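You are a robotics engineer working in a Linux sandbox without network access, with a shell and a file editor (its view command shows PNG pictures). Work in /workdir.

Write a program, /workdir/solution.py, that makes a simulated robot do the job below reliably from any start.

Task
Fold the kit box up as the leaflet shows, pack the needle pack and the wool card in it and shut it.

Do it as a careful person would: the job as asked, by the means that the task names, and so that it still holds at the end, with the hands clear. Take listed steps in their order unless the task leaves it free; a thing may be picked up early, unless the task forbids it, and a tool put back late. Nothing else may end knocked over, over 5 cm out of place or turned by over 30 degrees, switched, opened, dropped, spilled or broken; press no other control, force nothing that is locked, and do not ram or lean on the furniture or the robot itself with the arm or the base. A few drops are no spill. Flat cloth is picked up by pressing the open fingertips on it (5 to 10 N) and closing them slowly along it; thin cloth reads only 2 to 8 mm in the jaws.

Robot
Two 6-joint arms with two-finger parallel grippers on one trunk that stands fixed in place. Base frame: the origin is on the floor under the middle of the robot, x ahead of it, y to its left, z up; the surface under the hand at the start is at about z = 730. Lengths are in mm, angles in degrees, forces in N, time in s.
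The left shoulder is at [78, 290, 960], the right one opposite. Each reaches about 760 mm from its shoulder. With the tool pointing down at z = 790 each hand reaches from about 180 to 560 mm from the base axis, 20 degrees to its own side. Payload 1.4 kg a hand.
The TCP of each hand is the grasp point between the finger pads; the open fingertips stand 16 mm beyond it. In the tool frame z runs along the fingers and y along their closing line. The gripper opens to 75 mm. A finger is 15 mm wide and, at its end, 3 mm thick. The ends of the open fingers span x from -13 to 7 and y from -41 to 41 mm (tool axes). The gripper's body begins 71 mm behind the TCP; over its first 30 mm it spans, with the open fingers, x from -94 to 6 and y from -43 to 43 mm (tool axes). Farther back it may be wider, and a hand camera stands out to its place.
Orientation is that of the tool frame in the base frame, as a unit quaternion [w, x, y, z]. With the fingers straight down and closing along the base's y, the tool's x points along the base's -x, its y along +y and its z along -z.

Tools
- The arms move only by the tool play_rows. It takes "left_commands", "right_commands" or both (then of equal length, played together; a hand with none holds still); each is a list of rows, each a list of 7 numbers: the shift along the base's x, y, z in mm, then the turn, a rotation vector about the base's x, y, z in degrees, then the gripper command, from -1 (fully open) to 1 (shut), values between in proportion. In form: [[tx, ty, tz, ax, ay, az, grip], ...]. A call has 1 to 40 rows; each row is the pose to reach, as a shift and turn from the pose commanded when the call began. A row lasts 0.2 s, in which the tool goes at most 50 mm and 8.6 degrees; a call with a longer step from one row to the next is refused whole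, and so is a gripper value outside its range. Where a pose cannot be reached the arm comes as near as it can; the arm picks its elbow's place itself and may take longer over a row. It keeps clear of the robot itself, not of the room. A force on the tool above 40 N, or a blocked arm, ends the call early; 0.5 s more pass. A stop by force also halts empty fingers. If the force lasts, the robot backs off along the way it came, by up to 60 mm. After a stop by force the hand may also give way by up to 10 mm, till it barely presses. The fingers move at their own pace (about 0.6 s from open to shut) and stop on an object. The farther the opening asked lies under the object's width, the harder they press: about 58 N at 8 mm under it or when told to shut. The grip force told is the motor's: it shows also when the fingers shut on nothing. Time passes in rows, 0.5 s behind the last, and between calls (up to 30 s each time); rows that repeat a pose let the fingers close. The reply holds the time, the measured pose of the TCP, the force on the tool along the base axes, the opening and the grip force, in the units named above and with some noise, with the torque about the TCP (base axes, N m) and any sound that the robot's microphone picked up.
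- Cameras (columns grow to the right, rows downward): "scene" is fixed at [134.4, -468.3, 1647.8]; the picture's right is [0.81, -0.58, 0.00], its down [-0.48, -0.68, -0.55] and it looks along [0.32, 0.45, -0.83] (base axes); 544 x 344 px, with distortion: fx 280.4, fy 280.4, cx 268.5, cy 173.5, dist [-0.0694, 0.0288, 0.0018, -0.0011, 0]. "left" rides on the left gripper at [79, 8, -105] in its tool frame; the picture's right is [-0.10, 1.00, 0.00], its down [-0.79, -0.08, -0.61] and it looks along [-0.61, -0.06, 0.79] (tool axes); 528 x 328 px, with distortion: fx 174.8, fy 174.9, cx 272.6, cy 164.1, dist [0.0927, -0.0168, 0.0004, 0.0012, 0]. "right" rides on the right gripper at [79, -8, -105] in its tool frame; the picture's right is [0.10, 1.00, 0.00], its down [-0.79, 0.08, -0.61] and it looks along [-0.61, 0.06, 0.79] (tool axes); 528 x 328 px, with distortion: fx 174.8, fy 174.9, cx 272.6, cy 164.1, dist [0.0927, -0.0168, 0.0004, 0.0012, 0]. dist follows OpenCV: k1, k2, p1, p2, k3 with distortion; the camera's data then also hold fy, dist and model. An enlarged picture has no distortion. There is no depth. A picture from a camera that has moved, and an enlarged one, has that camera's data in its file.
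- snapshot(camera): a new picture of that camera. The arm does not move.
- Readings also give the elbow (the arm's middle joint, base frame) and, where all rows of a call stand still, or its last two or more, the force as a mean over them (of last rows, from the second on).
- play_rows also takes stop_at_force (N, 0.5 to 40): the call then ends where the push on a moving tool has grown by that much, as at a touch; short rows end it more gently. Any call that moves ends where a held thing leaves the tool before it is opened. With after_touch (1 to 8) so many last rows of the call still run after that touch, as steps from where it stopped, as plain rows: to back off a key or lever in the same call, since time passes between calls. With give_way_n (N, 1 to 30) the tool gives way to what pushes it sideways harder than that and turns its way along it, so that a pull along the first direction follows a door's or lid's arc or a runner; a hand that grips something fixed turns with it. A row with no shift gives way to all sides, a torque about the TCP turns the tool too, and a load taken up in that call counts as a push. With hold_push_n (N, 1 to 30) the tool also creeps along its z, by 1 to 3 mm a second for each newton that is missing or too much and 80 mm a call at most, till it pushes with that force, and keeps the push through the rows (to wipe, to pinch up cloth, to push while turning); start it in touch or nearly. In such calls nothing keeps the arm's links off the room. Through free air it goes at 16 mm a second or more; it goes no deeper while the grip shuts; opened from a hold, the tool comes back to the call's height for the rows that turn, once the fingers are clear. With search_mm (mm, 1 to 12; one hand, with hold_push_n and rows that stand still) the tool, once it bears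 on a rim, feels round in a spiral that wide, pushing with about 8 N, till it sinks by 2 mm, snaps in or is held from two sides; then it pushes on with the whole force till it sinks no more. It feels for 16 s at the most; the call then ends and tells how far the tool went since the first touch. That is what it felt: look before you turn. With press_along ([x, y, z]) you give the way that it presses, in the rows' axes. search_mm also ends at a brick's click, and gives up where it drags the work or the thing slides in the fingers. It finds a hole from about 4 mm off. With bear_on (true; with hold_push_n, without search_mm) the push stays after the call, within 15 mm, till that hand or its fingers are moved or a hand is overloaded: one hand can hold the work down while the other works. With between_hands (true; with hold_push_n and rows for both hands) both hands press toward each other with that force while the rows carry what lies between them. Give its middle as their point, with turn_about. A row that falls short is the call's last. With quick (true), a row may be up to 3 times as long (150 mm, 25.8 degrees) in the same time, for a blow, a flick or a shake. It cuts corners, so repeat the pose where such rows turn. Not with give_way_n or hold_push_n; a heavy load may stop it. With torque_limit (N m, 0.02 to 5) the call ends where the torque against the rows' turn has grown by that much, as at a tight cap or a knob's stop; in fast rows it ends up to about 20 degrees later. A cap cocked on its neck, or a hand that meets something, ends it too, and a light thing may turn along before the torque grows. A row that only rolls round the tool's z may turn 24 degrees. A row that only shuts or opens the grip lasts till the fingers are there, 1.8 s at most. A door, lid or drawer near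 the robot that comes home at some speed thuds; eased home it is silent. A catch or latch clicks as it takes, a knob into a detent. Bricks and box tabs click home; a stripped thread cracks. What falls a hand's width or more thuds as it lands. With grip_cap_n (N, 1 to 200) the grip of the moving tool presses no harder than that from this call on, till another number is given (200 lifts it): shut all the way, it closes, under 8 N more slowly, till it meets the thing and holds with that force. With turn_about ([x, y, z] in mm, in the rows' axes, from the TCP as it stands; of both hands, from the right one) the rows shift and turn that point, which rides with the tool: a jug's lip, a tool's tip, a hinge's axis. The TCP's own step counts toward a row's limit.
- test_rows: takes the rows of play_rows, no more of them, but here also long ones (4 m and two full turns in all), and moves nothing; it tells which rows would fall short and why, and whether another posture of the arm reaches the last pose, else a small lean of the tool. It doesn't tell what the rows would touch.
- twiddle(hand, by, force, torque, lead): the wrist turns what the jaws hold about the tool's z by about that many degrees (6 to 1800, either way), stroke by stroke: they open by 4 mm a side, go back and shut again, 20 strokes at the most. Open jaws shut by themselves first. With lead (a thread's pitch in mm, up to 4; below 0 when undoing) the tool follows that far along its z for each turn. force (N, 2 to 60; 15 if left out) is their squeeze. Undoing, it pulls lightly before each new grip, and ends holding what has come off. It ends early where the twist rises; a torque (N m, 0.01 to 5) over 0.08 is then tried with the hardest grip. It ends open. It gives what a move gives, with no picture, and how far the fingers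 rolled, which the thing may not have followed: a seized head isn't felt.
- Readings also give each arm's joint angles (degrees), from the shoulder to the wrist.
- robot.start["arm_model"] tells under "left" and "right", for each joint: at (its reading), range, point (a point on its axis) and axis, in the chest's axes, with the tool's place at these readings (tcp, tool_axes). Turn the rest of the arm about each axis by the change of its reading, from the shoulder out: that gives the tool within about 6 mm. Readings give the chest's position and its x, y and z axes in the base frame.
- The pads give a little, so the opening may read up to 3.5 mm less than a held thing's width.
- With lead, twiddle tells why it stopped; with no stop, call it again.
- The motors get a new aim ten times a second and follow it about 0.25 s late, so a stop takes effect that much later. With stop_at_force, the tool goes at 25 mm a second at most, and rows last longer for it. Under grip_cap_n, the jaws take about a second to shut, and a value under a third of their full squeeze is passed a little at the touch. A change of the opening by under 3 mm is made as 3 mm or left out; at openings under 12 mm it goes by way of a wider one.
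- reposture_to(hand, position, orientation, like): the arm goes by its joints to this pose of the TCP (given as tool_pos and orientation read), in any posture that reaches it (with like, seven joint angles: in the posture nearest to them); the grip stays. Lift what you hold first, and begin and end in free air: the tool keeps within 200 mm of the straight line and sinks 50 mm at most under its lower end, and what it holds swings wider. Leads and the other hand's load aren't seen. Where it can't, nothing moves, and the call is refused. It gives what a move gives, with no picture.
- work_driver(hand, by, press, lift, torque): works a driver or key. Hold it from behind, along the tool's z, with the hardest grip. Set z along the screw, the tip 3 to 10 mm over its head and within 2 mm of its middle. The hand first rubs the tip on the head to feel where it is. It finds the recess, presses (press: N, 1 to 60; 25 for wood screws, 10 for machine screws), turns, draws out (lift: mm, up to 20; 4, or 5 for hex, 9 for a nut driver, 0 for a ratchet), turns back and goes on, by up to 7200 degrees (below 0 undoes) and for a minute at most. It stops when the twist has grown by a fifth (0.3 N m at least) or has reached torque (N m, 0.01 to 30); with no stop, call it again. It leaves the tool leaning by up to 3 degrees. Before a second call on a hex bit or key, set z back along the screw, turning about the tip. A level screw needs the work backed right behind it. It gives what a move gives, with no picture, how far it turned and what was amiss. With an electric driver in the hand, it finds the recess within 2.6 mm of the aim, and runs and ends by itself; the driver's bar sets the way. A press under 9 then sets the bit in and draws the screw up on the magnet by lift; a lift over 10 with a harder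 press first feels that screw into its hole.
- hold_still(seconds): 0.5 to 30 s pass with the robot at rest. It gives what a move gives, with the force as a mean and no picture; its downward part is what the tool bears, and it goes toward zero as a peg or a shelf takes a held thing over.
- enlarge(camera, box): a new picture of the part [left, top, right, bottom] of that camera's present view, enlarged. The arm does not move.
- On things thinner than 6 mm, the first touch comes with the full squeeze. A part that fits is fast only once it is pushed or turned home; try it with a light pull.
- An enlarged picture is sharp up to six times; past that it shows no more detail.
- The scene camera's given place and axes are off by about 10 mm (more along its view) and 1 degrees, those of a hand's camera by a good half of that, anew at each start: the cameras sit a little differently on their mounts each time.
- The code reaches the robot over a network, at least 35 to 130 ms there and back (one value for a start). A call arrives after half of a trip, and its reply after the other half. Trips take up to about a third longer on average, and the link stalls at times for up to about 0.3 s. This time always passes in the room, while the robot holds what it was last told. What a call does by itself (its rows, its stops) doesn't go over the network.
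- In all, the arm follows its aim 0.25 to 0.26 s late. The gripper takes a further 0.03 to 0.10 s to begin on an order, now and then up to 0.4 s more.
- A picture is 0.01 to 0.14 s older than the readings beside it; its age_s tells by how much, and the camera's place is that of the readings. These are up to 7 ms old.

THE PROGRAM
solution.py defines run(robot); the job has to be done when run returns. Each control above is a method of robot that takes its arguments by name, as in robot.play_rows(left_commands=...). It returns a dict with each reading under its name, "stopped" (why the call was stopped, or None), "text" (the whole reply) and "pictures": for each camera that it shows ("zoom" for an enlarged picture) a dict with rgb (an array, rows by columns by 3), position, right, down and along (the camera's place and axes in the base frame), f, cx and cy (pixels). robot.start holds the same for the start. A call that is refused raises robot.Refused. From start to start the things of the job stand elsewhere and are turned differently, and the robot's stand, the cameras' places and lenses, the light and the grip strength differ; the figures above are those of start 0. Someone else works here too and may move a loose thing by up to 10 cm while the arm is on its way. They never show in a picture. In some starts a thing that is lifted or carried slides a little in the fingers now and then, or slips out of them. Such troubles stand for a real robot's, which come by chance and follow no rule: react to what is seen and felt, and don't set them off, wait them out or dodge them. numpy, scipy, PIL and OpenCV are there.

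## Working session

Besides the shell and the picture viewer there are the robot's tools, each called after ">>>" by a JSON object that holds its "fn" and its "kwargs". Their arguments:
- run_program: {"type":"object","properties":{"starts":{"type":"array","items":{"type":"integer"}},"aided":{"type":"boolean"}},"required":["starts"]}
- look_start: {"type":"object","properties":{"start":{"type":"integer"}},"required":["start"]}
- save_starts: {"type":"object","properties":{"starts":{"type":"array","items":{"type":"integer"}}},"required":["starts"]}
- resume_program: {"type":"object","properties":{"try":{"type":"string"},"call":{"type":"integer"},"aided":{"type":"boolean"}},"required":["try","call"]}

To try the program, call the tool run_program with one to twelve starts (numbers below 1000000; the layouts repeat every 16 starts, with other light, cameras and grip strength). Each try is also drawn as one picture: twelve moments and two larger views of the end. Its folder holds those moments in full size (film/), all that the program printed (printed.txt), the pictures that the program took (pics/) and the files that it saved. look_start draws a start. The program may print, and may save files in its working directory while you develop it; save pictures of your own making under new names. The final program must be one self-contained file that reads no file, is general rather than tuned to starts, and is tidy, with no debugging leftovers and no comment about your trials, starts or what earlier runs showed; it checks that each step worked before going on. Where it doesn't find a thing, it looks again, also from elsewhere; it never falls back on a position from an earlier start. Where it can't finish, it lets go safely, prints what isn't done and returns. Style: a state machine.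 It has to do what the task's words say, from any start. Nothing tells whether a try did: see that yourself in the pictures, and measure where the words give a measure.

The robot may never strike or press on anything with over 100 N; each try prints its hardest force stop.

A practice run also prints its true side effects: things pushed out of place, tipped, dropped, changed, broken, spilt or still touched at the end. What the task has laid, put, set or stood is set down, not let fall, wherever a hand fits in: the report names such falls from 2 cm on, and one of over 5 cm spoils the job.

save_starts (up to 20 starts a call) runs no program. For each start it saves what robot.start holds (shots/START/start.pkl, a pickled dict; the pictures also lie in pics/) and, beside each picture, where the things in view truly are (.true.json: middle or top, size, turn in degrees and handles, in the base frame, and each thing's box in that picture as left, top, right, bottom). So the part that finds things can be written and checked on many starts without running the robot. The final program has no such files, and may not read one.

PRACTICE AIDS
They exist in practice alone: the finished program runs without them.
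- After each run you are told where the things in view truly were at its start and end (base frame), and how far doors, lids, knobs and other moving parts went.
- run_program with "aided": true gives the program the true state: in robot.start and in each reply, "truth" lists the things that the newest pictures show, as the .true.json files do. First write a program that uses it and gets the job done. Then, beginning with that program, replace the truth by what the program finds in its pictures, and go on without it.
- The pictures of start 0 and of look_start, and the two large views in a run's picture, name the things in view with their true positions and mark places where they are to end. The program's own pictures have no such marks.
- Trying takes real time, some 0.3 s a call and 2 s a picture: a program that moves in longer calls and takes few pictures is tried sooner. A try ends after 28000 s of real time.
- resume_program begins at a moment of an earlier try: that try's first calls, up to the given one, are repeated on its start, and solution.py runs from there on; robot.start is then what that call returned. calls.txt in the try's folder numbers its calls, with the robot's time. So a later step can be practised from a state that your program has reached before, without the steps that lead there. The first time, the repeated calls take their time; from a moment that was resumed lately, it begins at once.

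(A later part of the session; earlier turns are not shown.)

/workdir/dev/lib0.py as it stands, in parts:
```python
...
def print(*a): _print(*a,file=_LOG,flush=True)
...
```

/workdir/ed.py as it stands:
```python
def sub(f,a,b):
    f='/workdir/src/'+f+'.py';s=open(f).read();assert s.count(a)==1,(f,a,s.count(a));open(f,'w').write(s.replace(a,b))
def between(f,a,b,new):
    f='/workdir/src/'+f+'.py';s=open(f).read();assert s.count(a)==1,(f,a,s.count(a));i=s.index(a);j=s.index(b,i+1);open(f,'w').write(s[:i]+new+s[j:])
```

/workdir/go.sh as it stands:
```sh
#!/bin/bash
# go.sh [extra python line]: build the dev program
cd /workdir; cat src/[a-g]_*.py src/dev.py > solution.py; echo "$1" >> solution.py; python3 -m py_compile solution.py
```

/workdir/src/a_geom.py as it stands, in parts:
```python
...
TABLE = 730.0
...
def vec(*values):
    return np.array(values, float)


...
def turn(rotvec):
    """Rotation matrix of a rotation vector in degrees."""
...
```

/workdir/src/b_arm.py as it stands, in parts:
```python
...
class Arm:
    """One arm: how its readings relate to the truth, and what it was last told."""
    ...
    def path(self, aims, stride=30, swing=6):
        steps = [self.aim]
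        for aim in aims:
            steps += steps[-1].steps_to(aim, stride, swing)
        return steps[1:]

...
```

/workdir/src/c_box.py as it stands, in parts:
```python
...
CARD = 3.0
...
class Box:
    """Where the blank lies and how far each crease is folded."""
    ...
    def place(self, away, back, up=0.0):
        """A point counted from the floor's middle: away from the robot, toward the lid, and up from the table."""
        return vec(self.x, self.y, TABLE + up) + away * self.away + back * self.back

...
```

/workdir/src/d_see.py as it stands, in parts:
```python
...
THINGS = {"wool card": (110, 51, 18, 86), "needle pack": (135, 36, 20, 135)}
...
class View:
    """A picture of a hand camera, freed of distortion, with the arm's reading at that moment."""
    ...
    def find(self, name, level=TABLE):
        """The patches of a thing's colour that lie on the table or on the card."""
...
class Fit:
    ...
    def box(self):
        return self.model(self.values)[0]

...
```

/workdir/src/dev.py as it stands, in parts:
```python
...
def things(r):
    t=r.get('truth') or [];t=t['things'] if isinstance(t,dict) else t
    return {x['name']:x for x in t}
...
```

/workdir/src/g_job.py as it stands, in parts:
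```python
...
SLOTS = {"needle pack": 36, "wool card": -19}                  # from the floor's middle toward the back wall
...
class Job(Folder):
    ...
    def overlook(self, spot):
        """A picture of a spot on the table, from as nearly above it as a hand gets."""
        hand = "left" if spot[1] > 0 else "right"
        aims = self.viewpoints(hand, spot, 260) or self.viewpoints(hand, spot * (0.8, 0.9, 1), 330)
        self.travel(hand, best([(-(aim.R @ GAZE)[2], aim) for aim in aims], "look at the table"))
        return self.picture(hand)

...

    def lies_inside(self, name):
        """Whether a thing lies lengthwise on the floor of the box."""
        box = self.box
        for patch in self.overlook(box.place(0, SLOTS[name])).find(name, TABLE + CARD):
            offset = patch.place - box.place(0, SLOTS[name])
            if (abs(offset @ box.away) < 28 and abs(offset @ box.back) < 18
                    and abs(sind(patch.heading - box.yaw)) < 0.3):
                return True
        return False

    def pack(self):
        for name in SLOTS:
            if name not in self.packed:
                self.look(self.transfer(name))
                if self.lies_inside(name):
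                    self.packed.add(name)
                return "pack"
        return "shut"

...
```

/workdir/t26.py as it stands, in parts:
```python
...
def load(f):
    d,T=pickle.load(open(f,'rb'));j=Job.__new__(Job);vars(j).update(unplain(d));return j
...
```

```bash
cd /workdir; awk '/== pack/{f=1} /== shut/{f=0} f' runs/081_start3/log.txt | cut -c1-200; cat runs/081_start3/printed.txt; grep -n "TROUBLE" -B6 runs/081_start3/calls_log.txt | cut -c1-200 | head -30
```

```text
== pack #962 t=1997.0 real=944 [416, 36] 177.0 t0 bw=42 fw=90 iw=98 lbe=91 lfe=90 llw=97 ls=89 lf=74 rbe=91 rfe=90 rlw=89 rs=90 wt=81
  found needle pack [ 510.8 -380. ] 147 [ 2.8 -0.  -0.5] calls 3
  transfer needle pack right [ 1.5 -0.9 -9.8]
  see r (421,37,177) err[ 4.7  1.1 -0.5] q0.98/159/1
  inside needle pack True ([417.0, 0.0, 743.0], -3.0, 0)
  found wool card [547.7 319.5] 174 [ 5.7  4.5 -0.6] calls 2
  transfer wool card left [ 1.7 -0.2 -9.8]
  see l (418,35,176) err[ 2.3 -1.1 -0.6] q0.92/127/1
  inside wool card False ([419.0, 54.0, 742.0], 177.0, 0)
  found wool card [424.1  58.1] 177 [ 5.1  4.1 -0.2] calls 6
  transfer wool card left [  0.   0. -10.]
  see l (418,23,177) err[ 2.3 -1.2 -0.3] q0.73/99/1
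  inside wool card False ([418.0, 13.0, 742.0], 178.0, 0)
  found wool card [423.3  16.7] 178 [ 5.3  3.7 -0.5] calls 2
  transfer wool card left [ 1.7 -0.1 -9.8]
  see l (430,27,177) err[ 4.2  0.3 -0.1] q0.71/98/1
  inside wool card False ([428.0, 24.0, 742.0], 177.0, 0)
  found wool card [433.4  27.2] 177 [ 5.4  3.2 -0.3] calls 2
  transfer wool card left [ 1.7 -0.1 -9.8]
  see l (431,21,177) err[ 2.2  2.  -0.2] q0.82/101/1
  inside wool card True ([437.0, 45.0, 742.0], 176.0, 0)
While folding the sides up: the robot stopped a move.
While folding the sides up: the robot stopped a move.
The box is folded, packed and shut.
220-   #224 slide/press:1230 l[   2.6 -130.4   -0.2] m[-2.6  0.4  3.2] w0 F10 L33 | [357, 89] 179.0 t0 ls=87
221-   #225 press/travel:1030 l[   2.6 -130.3   -0.2] m[-2.6  0.3  3.2] w0 F11 L33 r[  2.7 230.3   8. ] m[-2.7 -0.3  3. ] w0 F1 L3 | [357, 89] 179.0 t0 ls=87
222-   #226 press/settle:418 l[   2.6 -130.3   -0.2] m[-2.6  0.3  3.2] w0 F10 L33 r[ -1.7 230.4  11. ] m[ 1.7 -0.4  0. ] w0 F0 L1 | [357, 89] 179.0 t0 ls=87
223-   #227 slide/press:1230 l[   2.6 -130.2   -0.2] m[-2.6  0.2  3.2] w0 F9 L33 r[ -2.2 229.6   1.6] m[2.2 0.4 1.4] w0 F12 L24 | [357, 89] 179.0 t0 ls=87
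224-  NOTE arrange/slide:1272 row 6 (left hand): the force on the tool passed its limit at 40 N (the readings are from after the stop); the commanded pose is now the measured one
225-   #228 arrange/slide:1272 l[  -0.2 -129.4    0.9] m[-128.7    9.9    2.1] w0 F0 L132 r[ -2.3 233.5   3.9] m[-116.3    6.9   -0.9] w0 F3 L139 | [361, 88] 179.0 t0 ls=87
226:  TROUBLE Trouble('the robot stopped a move') ['sides:1819', 'arrange_for:1812', 'arrange:1802', 'w:2020', 'slide:1272', 'move_both:369', 'play:405']
--
272-   #272 sides/stroke:1317 l[116.3 -25.8  -0.2] m[-2.4  0.8  1.3] w75 F6 L22 | [469, 78] 178.0 t0 ls=86
273-   #273 sides/stroke:1319 l[116.8 -26.   -0.6] m[-2.8  1.   1.7] w75 F9 L35 | [469, 78] 178.0 t0 ls=86
274-   #274 sides/stroke:1319 l[117.  -26.3  -1.8] m[-9.3  1.3  3.1] w66 F15 L33 | [468, 79] 178.0 t0 ls=86
275-   #275 sides/stroke:1319 l[117.2 -27.4  -3.3] m[-9.5  2.4  4.6] w62 F27 L71 | [468, 79] 178.0 t0 ls=86
276-  NOTE sides/stroke:1321 row 1 (left hand): the force on the tool passed its limit at 40 N (the readings are from after the stop); the commanded pose is now the measured one
277-   #276 sides/stroke:1321 l[112.7 -26.5  -0.8] m[-5.   1.5  2.1] w57 F6 L76 | [468, 79] 178.0 t0 ls=86
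278:  TROUBLE Trouble('the robot stopped a move') ['sides:1822', 'stroke:1321', 'move:360', 'move_both:369', 'play:405']
```

```bash
cd /workdir; sed -n 1,175p src/d_see.py
```

```text
# ---------------------------------------------------------------- seeing

FINGER = vec((7, 0, 17), (-7, 0, 17), (7, 4, 17), (-7, 4, 17), (-58, 0, -28), (-58, 14, -28), (7, 28, -48),
             (-62, 28, -48), (7, 0, -72), (-95, 0, -72), (-95, 30, -72), (7, 30, -72))
PALM = vec(*product((7, -95), (60, -60), (-66, -100)))
APEXES = vec((5.5, -39.6, 15.5), (5.5, 39.6, 15.5))
CAMERA_DOUBT = (1.0, 0.25)   # mm and degrees, once the arms are calibrated
EDGE_NOISE = 3.0             # variance of an edge point, in pixels squared

# length, width and height of each thing, and the length of its coloured part
THINGS = {"wool card": (110, 51, 18, 86), "needle pack": (135, 36, 20, 135)}
Patch = namedtuple("Patch", "place heading area cut whole")


def behind(balls, origin, rays):
    """Which rays from a point meet one of these balls."""
    centres = balls[:, :3] - origin
    along = np.maximum(rays / np.linalg.norm(rays, axis=-1, keepdims=True) @ centres.T, 0)
    return ((centres ** 2).sum(1) - along ** 2 < balls[:, 3] ** 2).any(-1)


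class View:
    """A picture of a hand camera, freed of distortion, with the arm's reading at that moment."""

    def __init__(self, arm, picture, other_arm, table_edge=-np.inf):
        self.arm, self.q, self.play = arm, arm.q, arm.play
        p, R = arm.reading
        self.mount = (R.T @ (picture["position"] - p),
                      R.T @ np.column_stack([picture[axis] for axis in ("right", "down", "along")]))
        self.f, self.centre = picture["f"], vec(picture["cx"], picture["cy"])
        given, plain = (vec((self.f, 0, self.centre[0]), (0, fy, self.centre[1]), (0, 0, 1))
                        for fy in (picture.get("fy", self.f), self.f))
        source = cv2.GaussianBlur(picture["rgb"].astype("f4"), (0, 0), 0.6)
        maps = cv2.initUndistortRectifyMap(given, vec(*picture.get("dist", np.zeros(5))), None, plain,
                                           source.shape[1::-1], cv2.CV_32FC1)
        rgb = cv2.remap(source, *maps, cv2.INTER_LINEAR, borderValue=(np.nan,) * 3)
        hidden = np.isnan(rgb[..., 0]).astype("u1")
        finger = FINGER + (0, arm.width / 2, 0)
        for part in (finger, finger * (1, -1, 1), PALM):
            cv2.fillConvexPoly(hidden, cv2.convexHull(self.pixels(part, self.mounted(arm.errors)).astype("i4")), 1)
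        self.free = cv2.dilate(hidden, np.ones((7, 7)), borderValue=1) == 0
        camera = self.camera()
        pixels = np.dstack(np.indices(hidden.shape)[::-1])
        self.open = (self.free & ~behind(other_arm, camera[0], self.rays(pixels, camera))
                     & (self.on_plane(pixels, TABLE, camera)[..., 0] > table_edge))
        self.rgb = np.nan_to_num(rgb) + 3
        self.sort_colours()

    def sort_colours(self):
        """Balance the colours on the white table, and mark what is table, card, wool and needle pack."""
        light = self.rgb.mean(2)
        grey = self.open & (np.ptp(self.rgb, axis=2) < 0.3 * light) & (light > 0.5 * np.percentile(light, 95))
        white = np.full(3, 200.0)
        if grey.sum() > 500:
            warmth = (self.rgb[..., 0] - self.rgb[..., 2]) / (3 * light)
            white = np.median(self.rgb[grey & (warmth < np.percentile(warmth[grey], 12) + 0.04)], axis=0)
        red, green, blue = np.moveaxis(self.rgb / white, 2, 0)
        self.light = (red + green + blue) / 3
        self.tint = (red - blue) / (3 * self.light)
        self.table = self.open & (self.light > 0.45) & (abs(self.tint) < 0.055)
        self.card = self.open & (self.light > 0.2) & (self.tint > 0.08) & (1 - blue / green > 0.8 * (1 - green / red))
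        self.things = {"wool card": self.open & (red > 0.2) & (green < 0.42 * red) & (blue > green),
                       "needle pack": self.open & (green > 0.2) & (self.tint < -0.06) & (green > 1.14 * red)}

    def imagined(self, aim):
        """This view as it would be framed from another pose."""
        view = copy.copy(self)
        view.q, view.play = self.arm.joints(aim)[0], 0
        return view

    def mounted(self, errors):
        return self.mount[0] + errors[12:15], turn(errors[15:]) @ self.mount[1]

    def camera(self, errors=None):
        """The camera's place and axes in the base frame."""
        errors = self.arm.errors if errors is None else errors
        (p, R), (place, axes) = self.arm.true_pose(self.q, self.play, errors), self.mounted(errors)
        return p + R @ place, R @ axes

    def pixels(self, points, camera):
        local = (points - camera[0]) @ camera[1]
        return local[..., :2] / np.maximum(local[..., 2:], 3) * self.f + self.centre

    def rays(self, pixels, camera):
        return (pixels - self.centre) / self.f @ camera[1][:, :2].T + camera[1][:, 2]

    def on_plane(self, pixels, height, camera):
        rays = self.rays(pixels, camera)
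        return camera[0] + rays * (height - camera[0][2]) / np.minimum(rays[..., 2:], -0.05)

    @staticmethod
    def sample(image, pixels, order=0):
        return map_coordinates(image, [pixels[..., 1], pixels[..., 0]], order=order)

    def drawn(self, box, camera, scale=1):
        """Where the box would show in this picture."""
        points, _, normals = box.rim
        image = np.zeros([scale * n for n in self.open.shape], "u1")
        for face in (-CARD / 2, CARD / 2):
            corners = (((self.pixels(points + face * normals, camera) + 0.5) * scale - 0.5) * 8).astype("i4")
            for outline in np.split(corners, np.flatnonzero(np.diff(RIM_PANEL)) + 1):
                cv2.fillPoly(image, [outline], 1, shift=3)
        return image.view(bool)

    def mismatch(self, box, camera):
        drawn = self.drawn(box, camera)
        return np.count_nonzero(drawn & self.table) - np.count_nonzero(drawn & self.card)

    def outline(self, box, camera):
        """The rim points that would show against the table: their numbers, places, pixels and normals."""
        points, outward, normals = box.rim
        along = np.cross(normals, outward)
        across = np.cross(along, points - camera[0])
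        across *= np.sign((across * outward).sum(1))[:, None]
        points = points + CARD / 2 * np.sign((across * normals).sum(1))[:, None] * normals
        at = self.pixels(points, camera)
        normal = (self.pixels(points + along, camera) - at)[:, ::-1] * (1, -1)
        normal *= np.sign((normal * (self.pixels(points + 1e-2 * across, camera) - at)).sum(1))[:, None]
        normal /= np.linalg.norm(normal, axis=1)[:, None] + 1e-9
        drawn, seen = self.drawn(box, camera, 3), outward.any(1) & ((points - camera[0]) @ camera[1][:, 2] > 20)
        for step in (1, 2.5, 4):
            seen &= ~self.sample(drawn, (at + step * normal + 0.5) * 3 - 0.5)
        for step in (-3, 3):
            seen &= self.sample(self.free, at + step * normal)
        return np.flatnonzero(seen), points[seen], at[seen], normal[seen]

    def edges(self, at, normal, reach):
        """How far along its normal the card's edge lies from each pixel (nan if none), and which can be judged."""
        steps = np.arange(-reach - 1.5, reach + 1.6, 0.5)
        line = at[:, None] + steps[:, None] * normal[:, None]
        tint, light = self.sample(self.tint, line, 1), self.sample(self.light * self.open, line, 1)
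        drop = (tint[:, :-4] - tint[:, 4:]) * (light[:, 4:] > 0.33) * (light[:, :-4] > 0.12)
        best = drop[:, 1:-1].argmax(1) + 1
        before, peak, after = (drop[np.arange(len(best)), best + i] for i in (-1, 0, 1))
        offset = steps[best + 2] + 0.25 * (before - after) / np.minimum(before - 2 * peak + after, -1e-6)
        offset[(peak < 0.025) | (abs(offset) > reach + 0.5)] = np.nan
        return offset, self.sample(self.table | self.card, at + 3.5 * normal) & self.sample(self.open, at - 3 * normal)

    def slopes(self, points, at, normal, camera, rates):
        """How outline pixels move along their normals with the box's unknowns, and with the camera's pose."""
        rays = points - camera[0]
        gradient = np.column_stack([self.f * normal, ((self.centre - at) * normal).sum(1)]) @ camera[1].T
        gradient /= (rays @ camera[1][:, 2])[:, None]
        return np.einsum("knj,nj->nk", rates, gradient), -np.hstack([gradient, np.radians(np.cross(rays, gradient))])

    def find(self, name, level=TABLE):
        """The patches of a thing's colour that lie on the table or on the card."""
        _, width, height, length = THINGS[name]
        camera, patches = self.camera(), []
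        mask = cv2.morphologyEx(self.things[name].astype("u1"), cv2.MORPH_CLOSE, np.ones((5, 5)))
        for contour in cv2.findContours(mask, cv2.RETR_EXTERNAL, cv2.CHAIN_APPROX_SIMPLE)[0]:
            hull = cv2.convexHull(contour)
            if cv2.contourArea(hull) < 40:
                continue
            blob = cv2.fillConvexPoly(np.zeros_like(mask), hull, 1)
            ring = cv2.dilate(blob, np.ones((9, 9))) > blob
            foot, top = (cv2.convexHull(self.on_plane(hull[:, 0], z, camera)[:, :2].astype("f4"))
                         for z in (level, level + height))
            area, shape = cv2.intersectConvexConvex(foot, top)
            if 300 < area < 1.6 * length * width and np.mean((self.table | self.card)[ring]) > 0.3:
                middle, size, angle = cv2.minAreaRect(shape)
                cut = self.open[ring].mean() < 0.97
                whole = not cut and abs(max(size) - length) < 16 and height - 6 < min(size) < width + 12
                patches.append(Patch(vec(*middle, level), angle + 90 * (size[1] > size[0]), area, cut, whole))
        return [patch for patch in patches if patch.place[0] < 800 and abs(patch.place[1]) < 750]


class Fit:
    """The box laid into views. Unknowns: the box's place, crease angles, and a shift and turn of each camera."""

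    def __init__(self, views, box, creases=(), place=(10, 10, 4), camera=CAMERA_DOUBT):
        self.views, self.prior, self.names = views, box, list(creases)
        self.cameras = [view.camera() for view in views]
```

```bash
cd /workdir; cat t26.py; grep -n -B4 "inside wool" runs/081_start3/calls_log.txt | cut -c1-170 | head -12; ls runs/081_start3/p*.pkl | tail -22 | xargs -n1 basename | tr '\n' ' '
```

```text
import os,sys
os.chdir('/tmp');exec(open('/workdir/solution.py').read().split('def run(robot):\n    global JOB')[0])
def load(f):
    d,T=pickle.load(open(f,'rb'));j=Job.__new__(Job);vars(j).update(unplain(d));return j
if __name__=='__main__':
    j=load('/workdir/runs/072_start15/st_1006.0.pkl');box=j.box;hand='right';arm=j.arms[hand]
    flap=box.flap('inner wall',-20*box.away);along=np.cross(Z,flap.out)
    others=box.standing[np.linalg.norm(np.cross(box.standing-flap.point,along),axis=1)>58]
    for facing,tilt,roll in product((1,-1),(0,15,28),(38,33,28)):
        s=Stroke(flap,facing*along,tilt,roll,160,8)
        loaded=[s.opened,s.way[len(s.way)//2],s.way[-1],s.released];free=[s.opened.but(55*Z,force=(0,0,0)),s.clear]
        if min(arm.joints(a)[1] for a in loaded+free)>0:
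            loaded=[arm.bearable(a) for a in loaded]
            print(facing,tilt,roll,round(arm.room(loaded+free)),[round(-a.force[2]) for a in loaded],[round(clearance(hand,a,others)) for a in(s.opened,s.released)])
1062-  see l (418,35,176) err[ 2.3 -1.1 -0.6] q0.92/127/1
1063-   #1011 overlook/travel:1030 l[ 36.5 -51.5 103.6] m[-1.  -1.3 -2.8] w75 F0 L5 | [416, 36] 177.0 t0 bw=42 wt=81
1064-   #1012 overlook/travel:1030 l[ 23.6  -5.6 124.1] m[-1.  -1.3 -1.8] w75 F2 L4 | [416, 36] 177.0 t0 bw=42 wt=81
1065-   #1013 overlook/travel:1030 l[ 23.5   4.5 125. ] m[-1.  -1.6 -2.7] w75 F1 L5 | [416, 36] 177.0 t0 bw=42 wt=81
1066:  inside wool card False ([419.0, 54.0, 742.0], 177.0, 0)
--
1090-  see l (418,23,177) err[ 2.3 -1.2 -0.3] q0.73/99/1
1091-   #1039 overlook/travel:1030 l[ 35.7 -58.8 103.2] m[-0.3 -1.  -2.3] w75 F3 L5 | [416, 24] 177.0 t0 bw=40 wt=81
1092-   #1040 overlook/travel:1030 l[ 24.   -6.1 124.5] m[-1.2 -2.  -2.2] w75 F2 L5 | [416, 24] 177.0 t0 bw=40 wt=81
1093-   #1041 overlook/travel:1030 l[ 24.1   4.3 123.9] m[-1.  -2.  -1.5] w75 F2 L4 | [416, 24] 177.0 t0 bw=40 wt=81
1094:  inside wool card False ([418.0, 13.0, 742.0], 178.0, 0)
--
p0960.pkl p0962.pkl p0965.pkl p0983.pkl p0989.pkl p0991.pkl p1010.pkl p1014.pkl p1016.pkl p1018.pkl p1020.pkl p1038.pkl p1042.pkl p1044.pkl p1058.pkl p1060.pkl p1064.pkl p1066.pkl p1080.pkl p1083.pkl p1115.pkl p1117.pkl 
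```

```bash
cd /workdir; cat t16.py; cat > t31.py <<'EOF'
import sys;sys.path.insert(0,'/workdir')
from t26 import *
run=sys.argv[1];ims=[]
for n in sys.argv[2].split(','):
    d=pickle.load(open(f'/workdir/runs/{run}/p{int(n):04d}.pkl','rb'))
    arm=Arm.__new__(Arm);vars(arm).update(d['arms'][d['hand']]);v=View(arm,d['pic'],d['other']);box=Box(*d['box'])
    im=d['pic']['rgb'].copy();m=np.clip(v.rgb,0,255).astype('u1')
    m[v.things['wool card']]=(255,0,0);m[v.things['needle pack']]=(0,255,0);m[v.card]=(160,120,60);m[v.table]=255;m[~v.open]=0
    for name in THINGS: print(n,name,[(p.place-box.place(0,0),round(p.heading),round(p.area),p.cut,p.whole) for p in v.find(name,TABLE+CARD)])
    ims.append(np.hstack([im,m]))
Image.fromarray(np.vstack(ims)).save('/workdir/v/a.png')
EOF
python3 t31.py 081_start3 1014,1042,1083
```

```text
exec(open('dev/vt.py').read())
run=sys.argv[1];ims=[];CL='c' in sys.argv
for n in [a for a in sys.argv[2:] if a!='c']:
    f=sorted(x for x in glob.glob(f'runs/{run}*/p*.pkl') if int(x[-8:-4])>=int(n))[0]
    d=pickle.load(open(f,'rb'));a=Arm.__new__(Arm);vars(a).update(d['arms'][d['hand']]);v=View(a,d['pic'],d['other']);B=Box(*d['box']);T=tbox(list(d['truth'].values()),B.angles)[0]
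    B=Box(B.x,B.y,B.yaw,T.angles);F=Fit([v],B).search().refine();box,c=F.model(F.values);print(f,round(F.share,2),F.count,v.camera()[0])
    ims+=[paint(v,box,c[0],False)]+[paint(v)]*CL
sheet(ims,2 if CL else 3 if len(ims)>4 else 2)
1014 wool card []
1014 needle pack [(array([  3.7, -30.6,   3. ]), 177, 4748, np.False_, True)]
1042 wool card [(array([ 4.6, -5. ,  3. ]), 177, 3605, np.False_, True)]
1042 needle pack [(array([  3.4, -49.9,   3. ]), 177, 4571, np.True_, False)]
1083 wool card [(array([11.2, 27.4,  3. ]), 176, 3635, np.False_, True)]
1083 needle pack [(array([  5.2, -55.2,   3. ]), 177, 4617, np.True_, False)]
```

View /workdir/v/a.png

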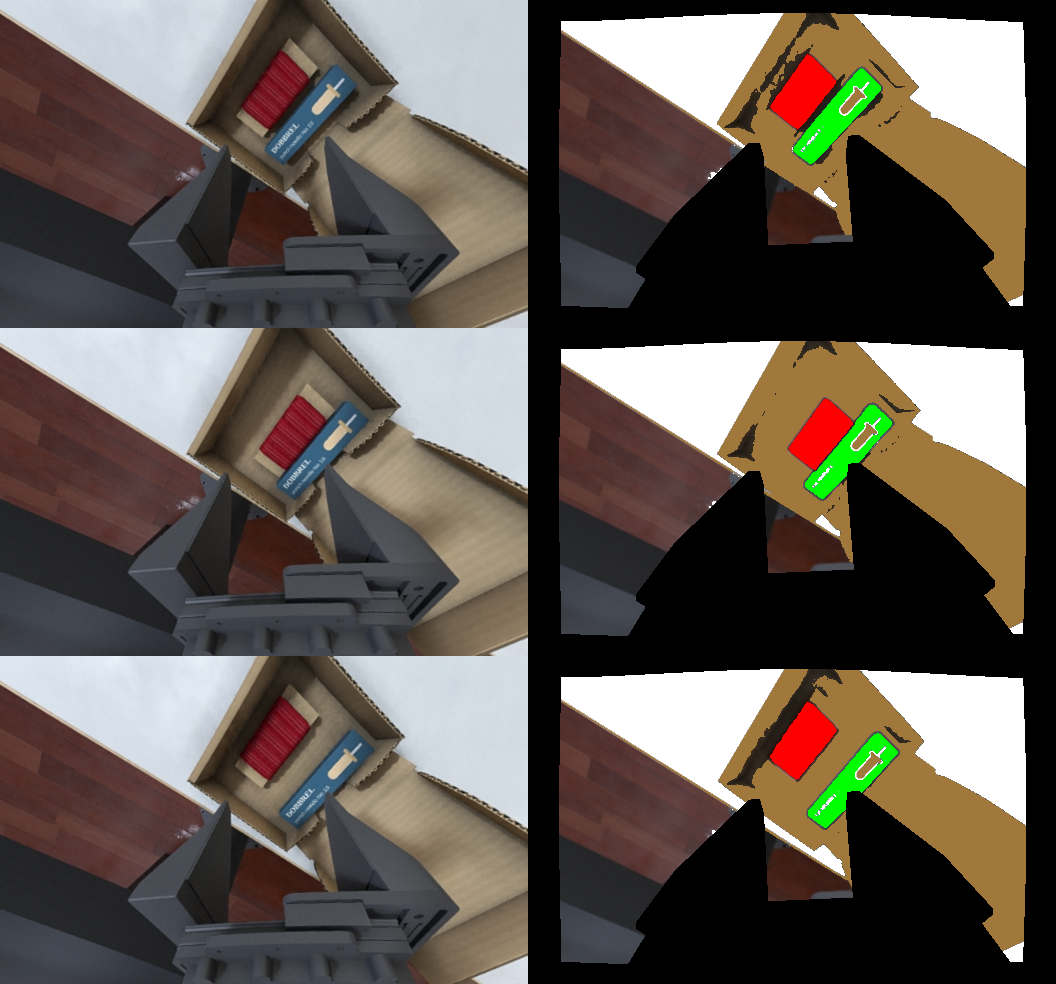

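```bash
cd /workdir; cat > /tmp/e.py <<'EOF'
from ed import *
sub('d_see','''            ring = cv2.dilate(blob, np.ones((9, 9))) > blob
''','''            ring, surround = (cv2.dilate(blob, np.ones((size, size))) > blob for size in (9, 27))
''')
sub('d_see','''np.mean((self.table | self.card)[ring]) > 0.3''','''np.mean((self.table | self.card)[surround]) > 0.3''')
between('g_job','    def lies_inside','    def pack(','''    def lies_inside(self, name):
        """Whether a thing lies on the floor of the box, clear of where the wings and the flap of the lid go."""
        box, (length, width) = self.box, THINGS[name][:2]
        for patch in self.overlook(box.place(0, SLOTS[name])).find(name, TABLE + CARD):
            corners = vec(*product((-length / 2, length / 2), (-width / 2, width / 2), [0]))
            corners = corners @ turn(Z * patch.heading).T + patch.place - box.place(0, 0)
            if np.all(abs(corners @ box.away) < 84) and np.all(abs(corners @ box.back - 8) < 73):
                return True
        return False

''')
EOF
python3 /tmp/e.py; ./go.sh; python3 t31.py 081_start3 1014,1042,1083,1064
```

```text
1014 wool card [(array([ 6.2, 23.1,  3. ]), 177, 3706, np.False_, True)]
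1014 needle pack [(array([  3.7, -30.6,   3. ]), 177, 4748, np.False_, True)]
1042 wool card [(array([ 4.6, -5. ,  3. ]), 177, 3605, np.False_, True)]
1042 needle pack [(array([  3.4, -49.9,   3. ]), 177, 4571, np.True_, False)]
1083 wool card [(array([11.2, 27.4,  3. ]), 176, 3635, np.False_, True)]
1083 needle pack [(array([  5.2, -55.2,   3. ]), 177, 4617, np.True_, False)]
1064 wool card [(array([3.1, 0.7, 3. ]), 177, 3753, np.False_, True)]
1064 needle pack [(array([  2.3, -48.8,   3. ]), 177, 4753, np.True_, False)]
```

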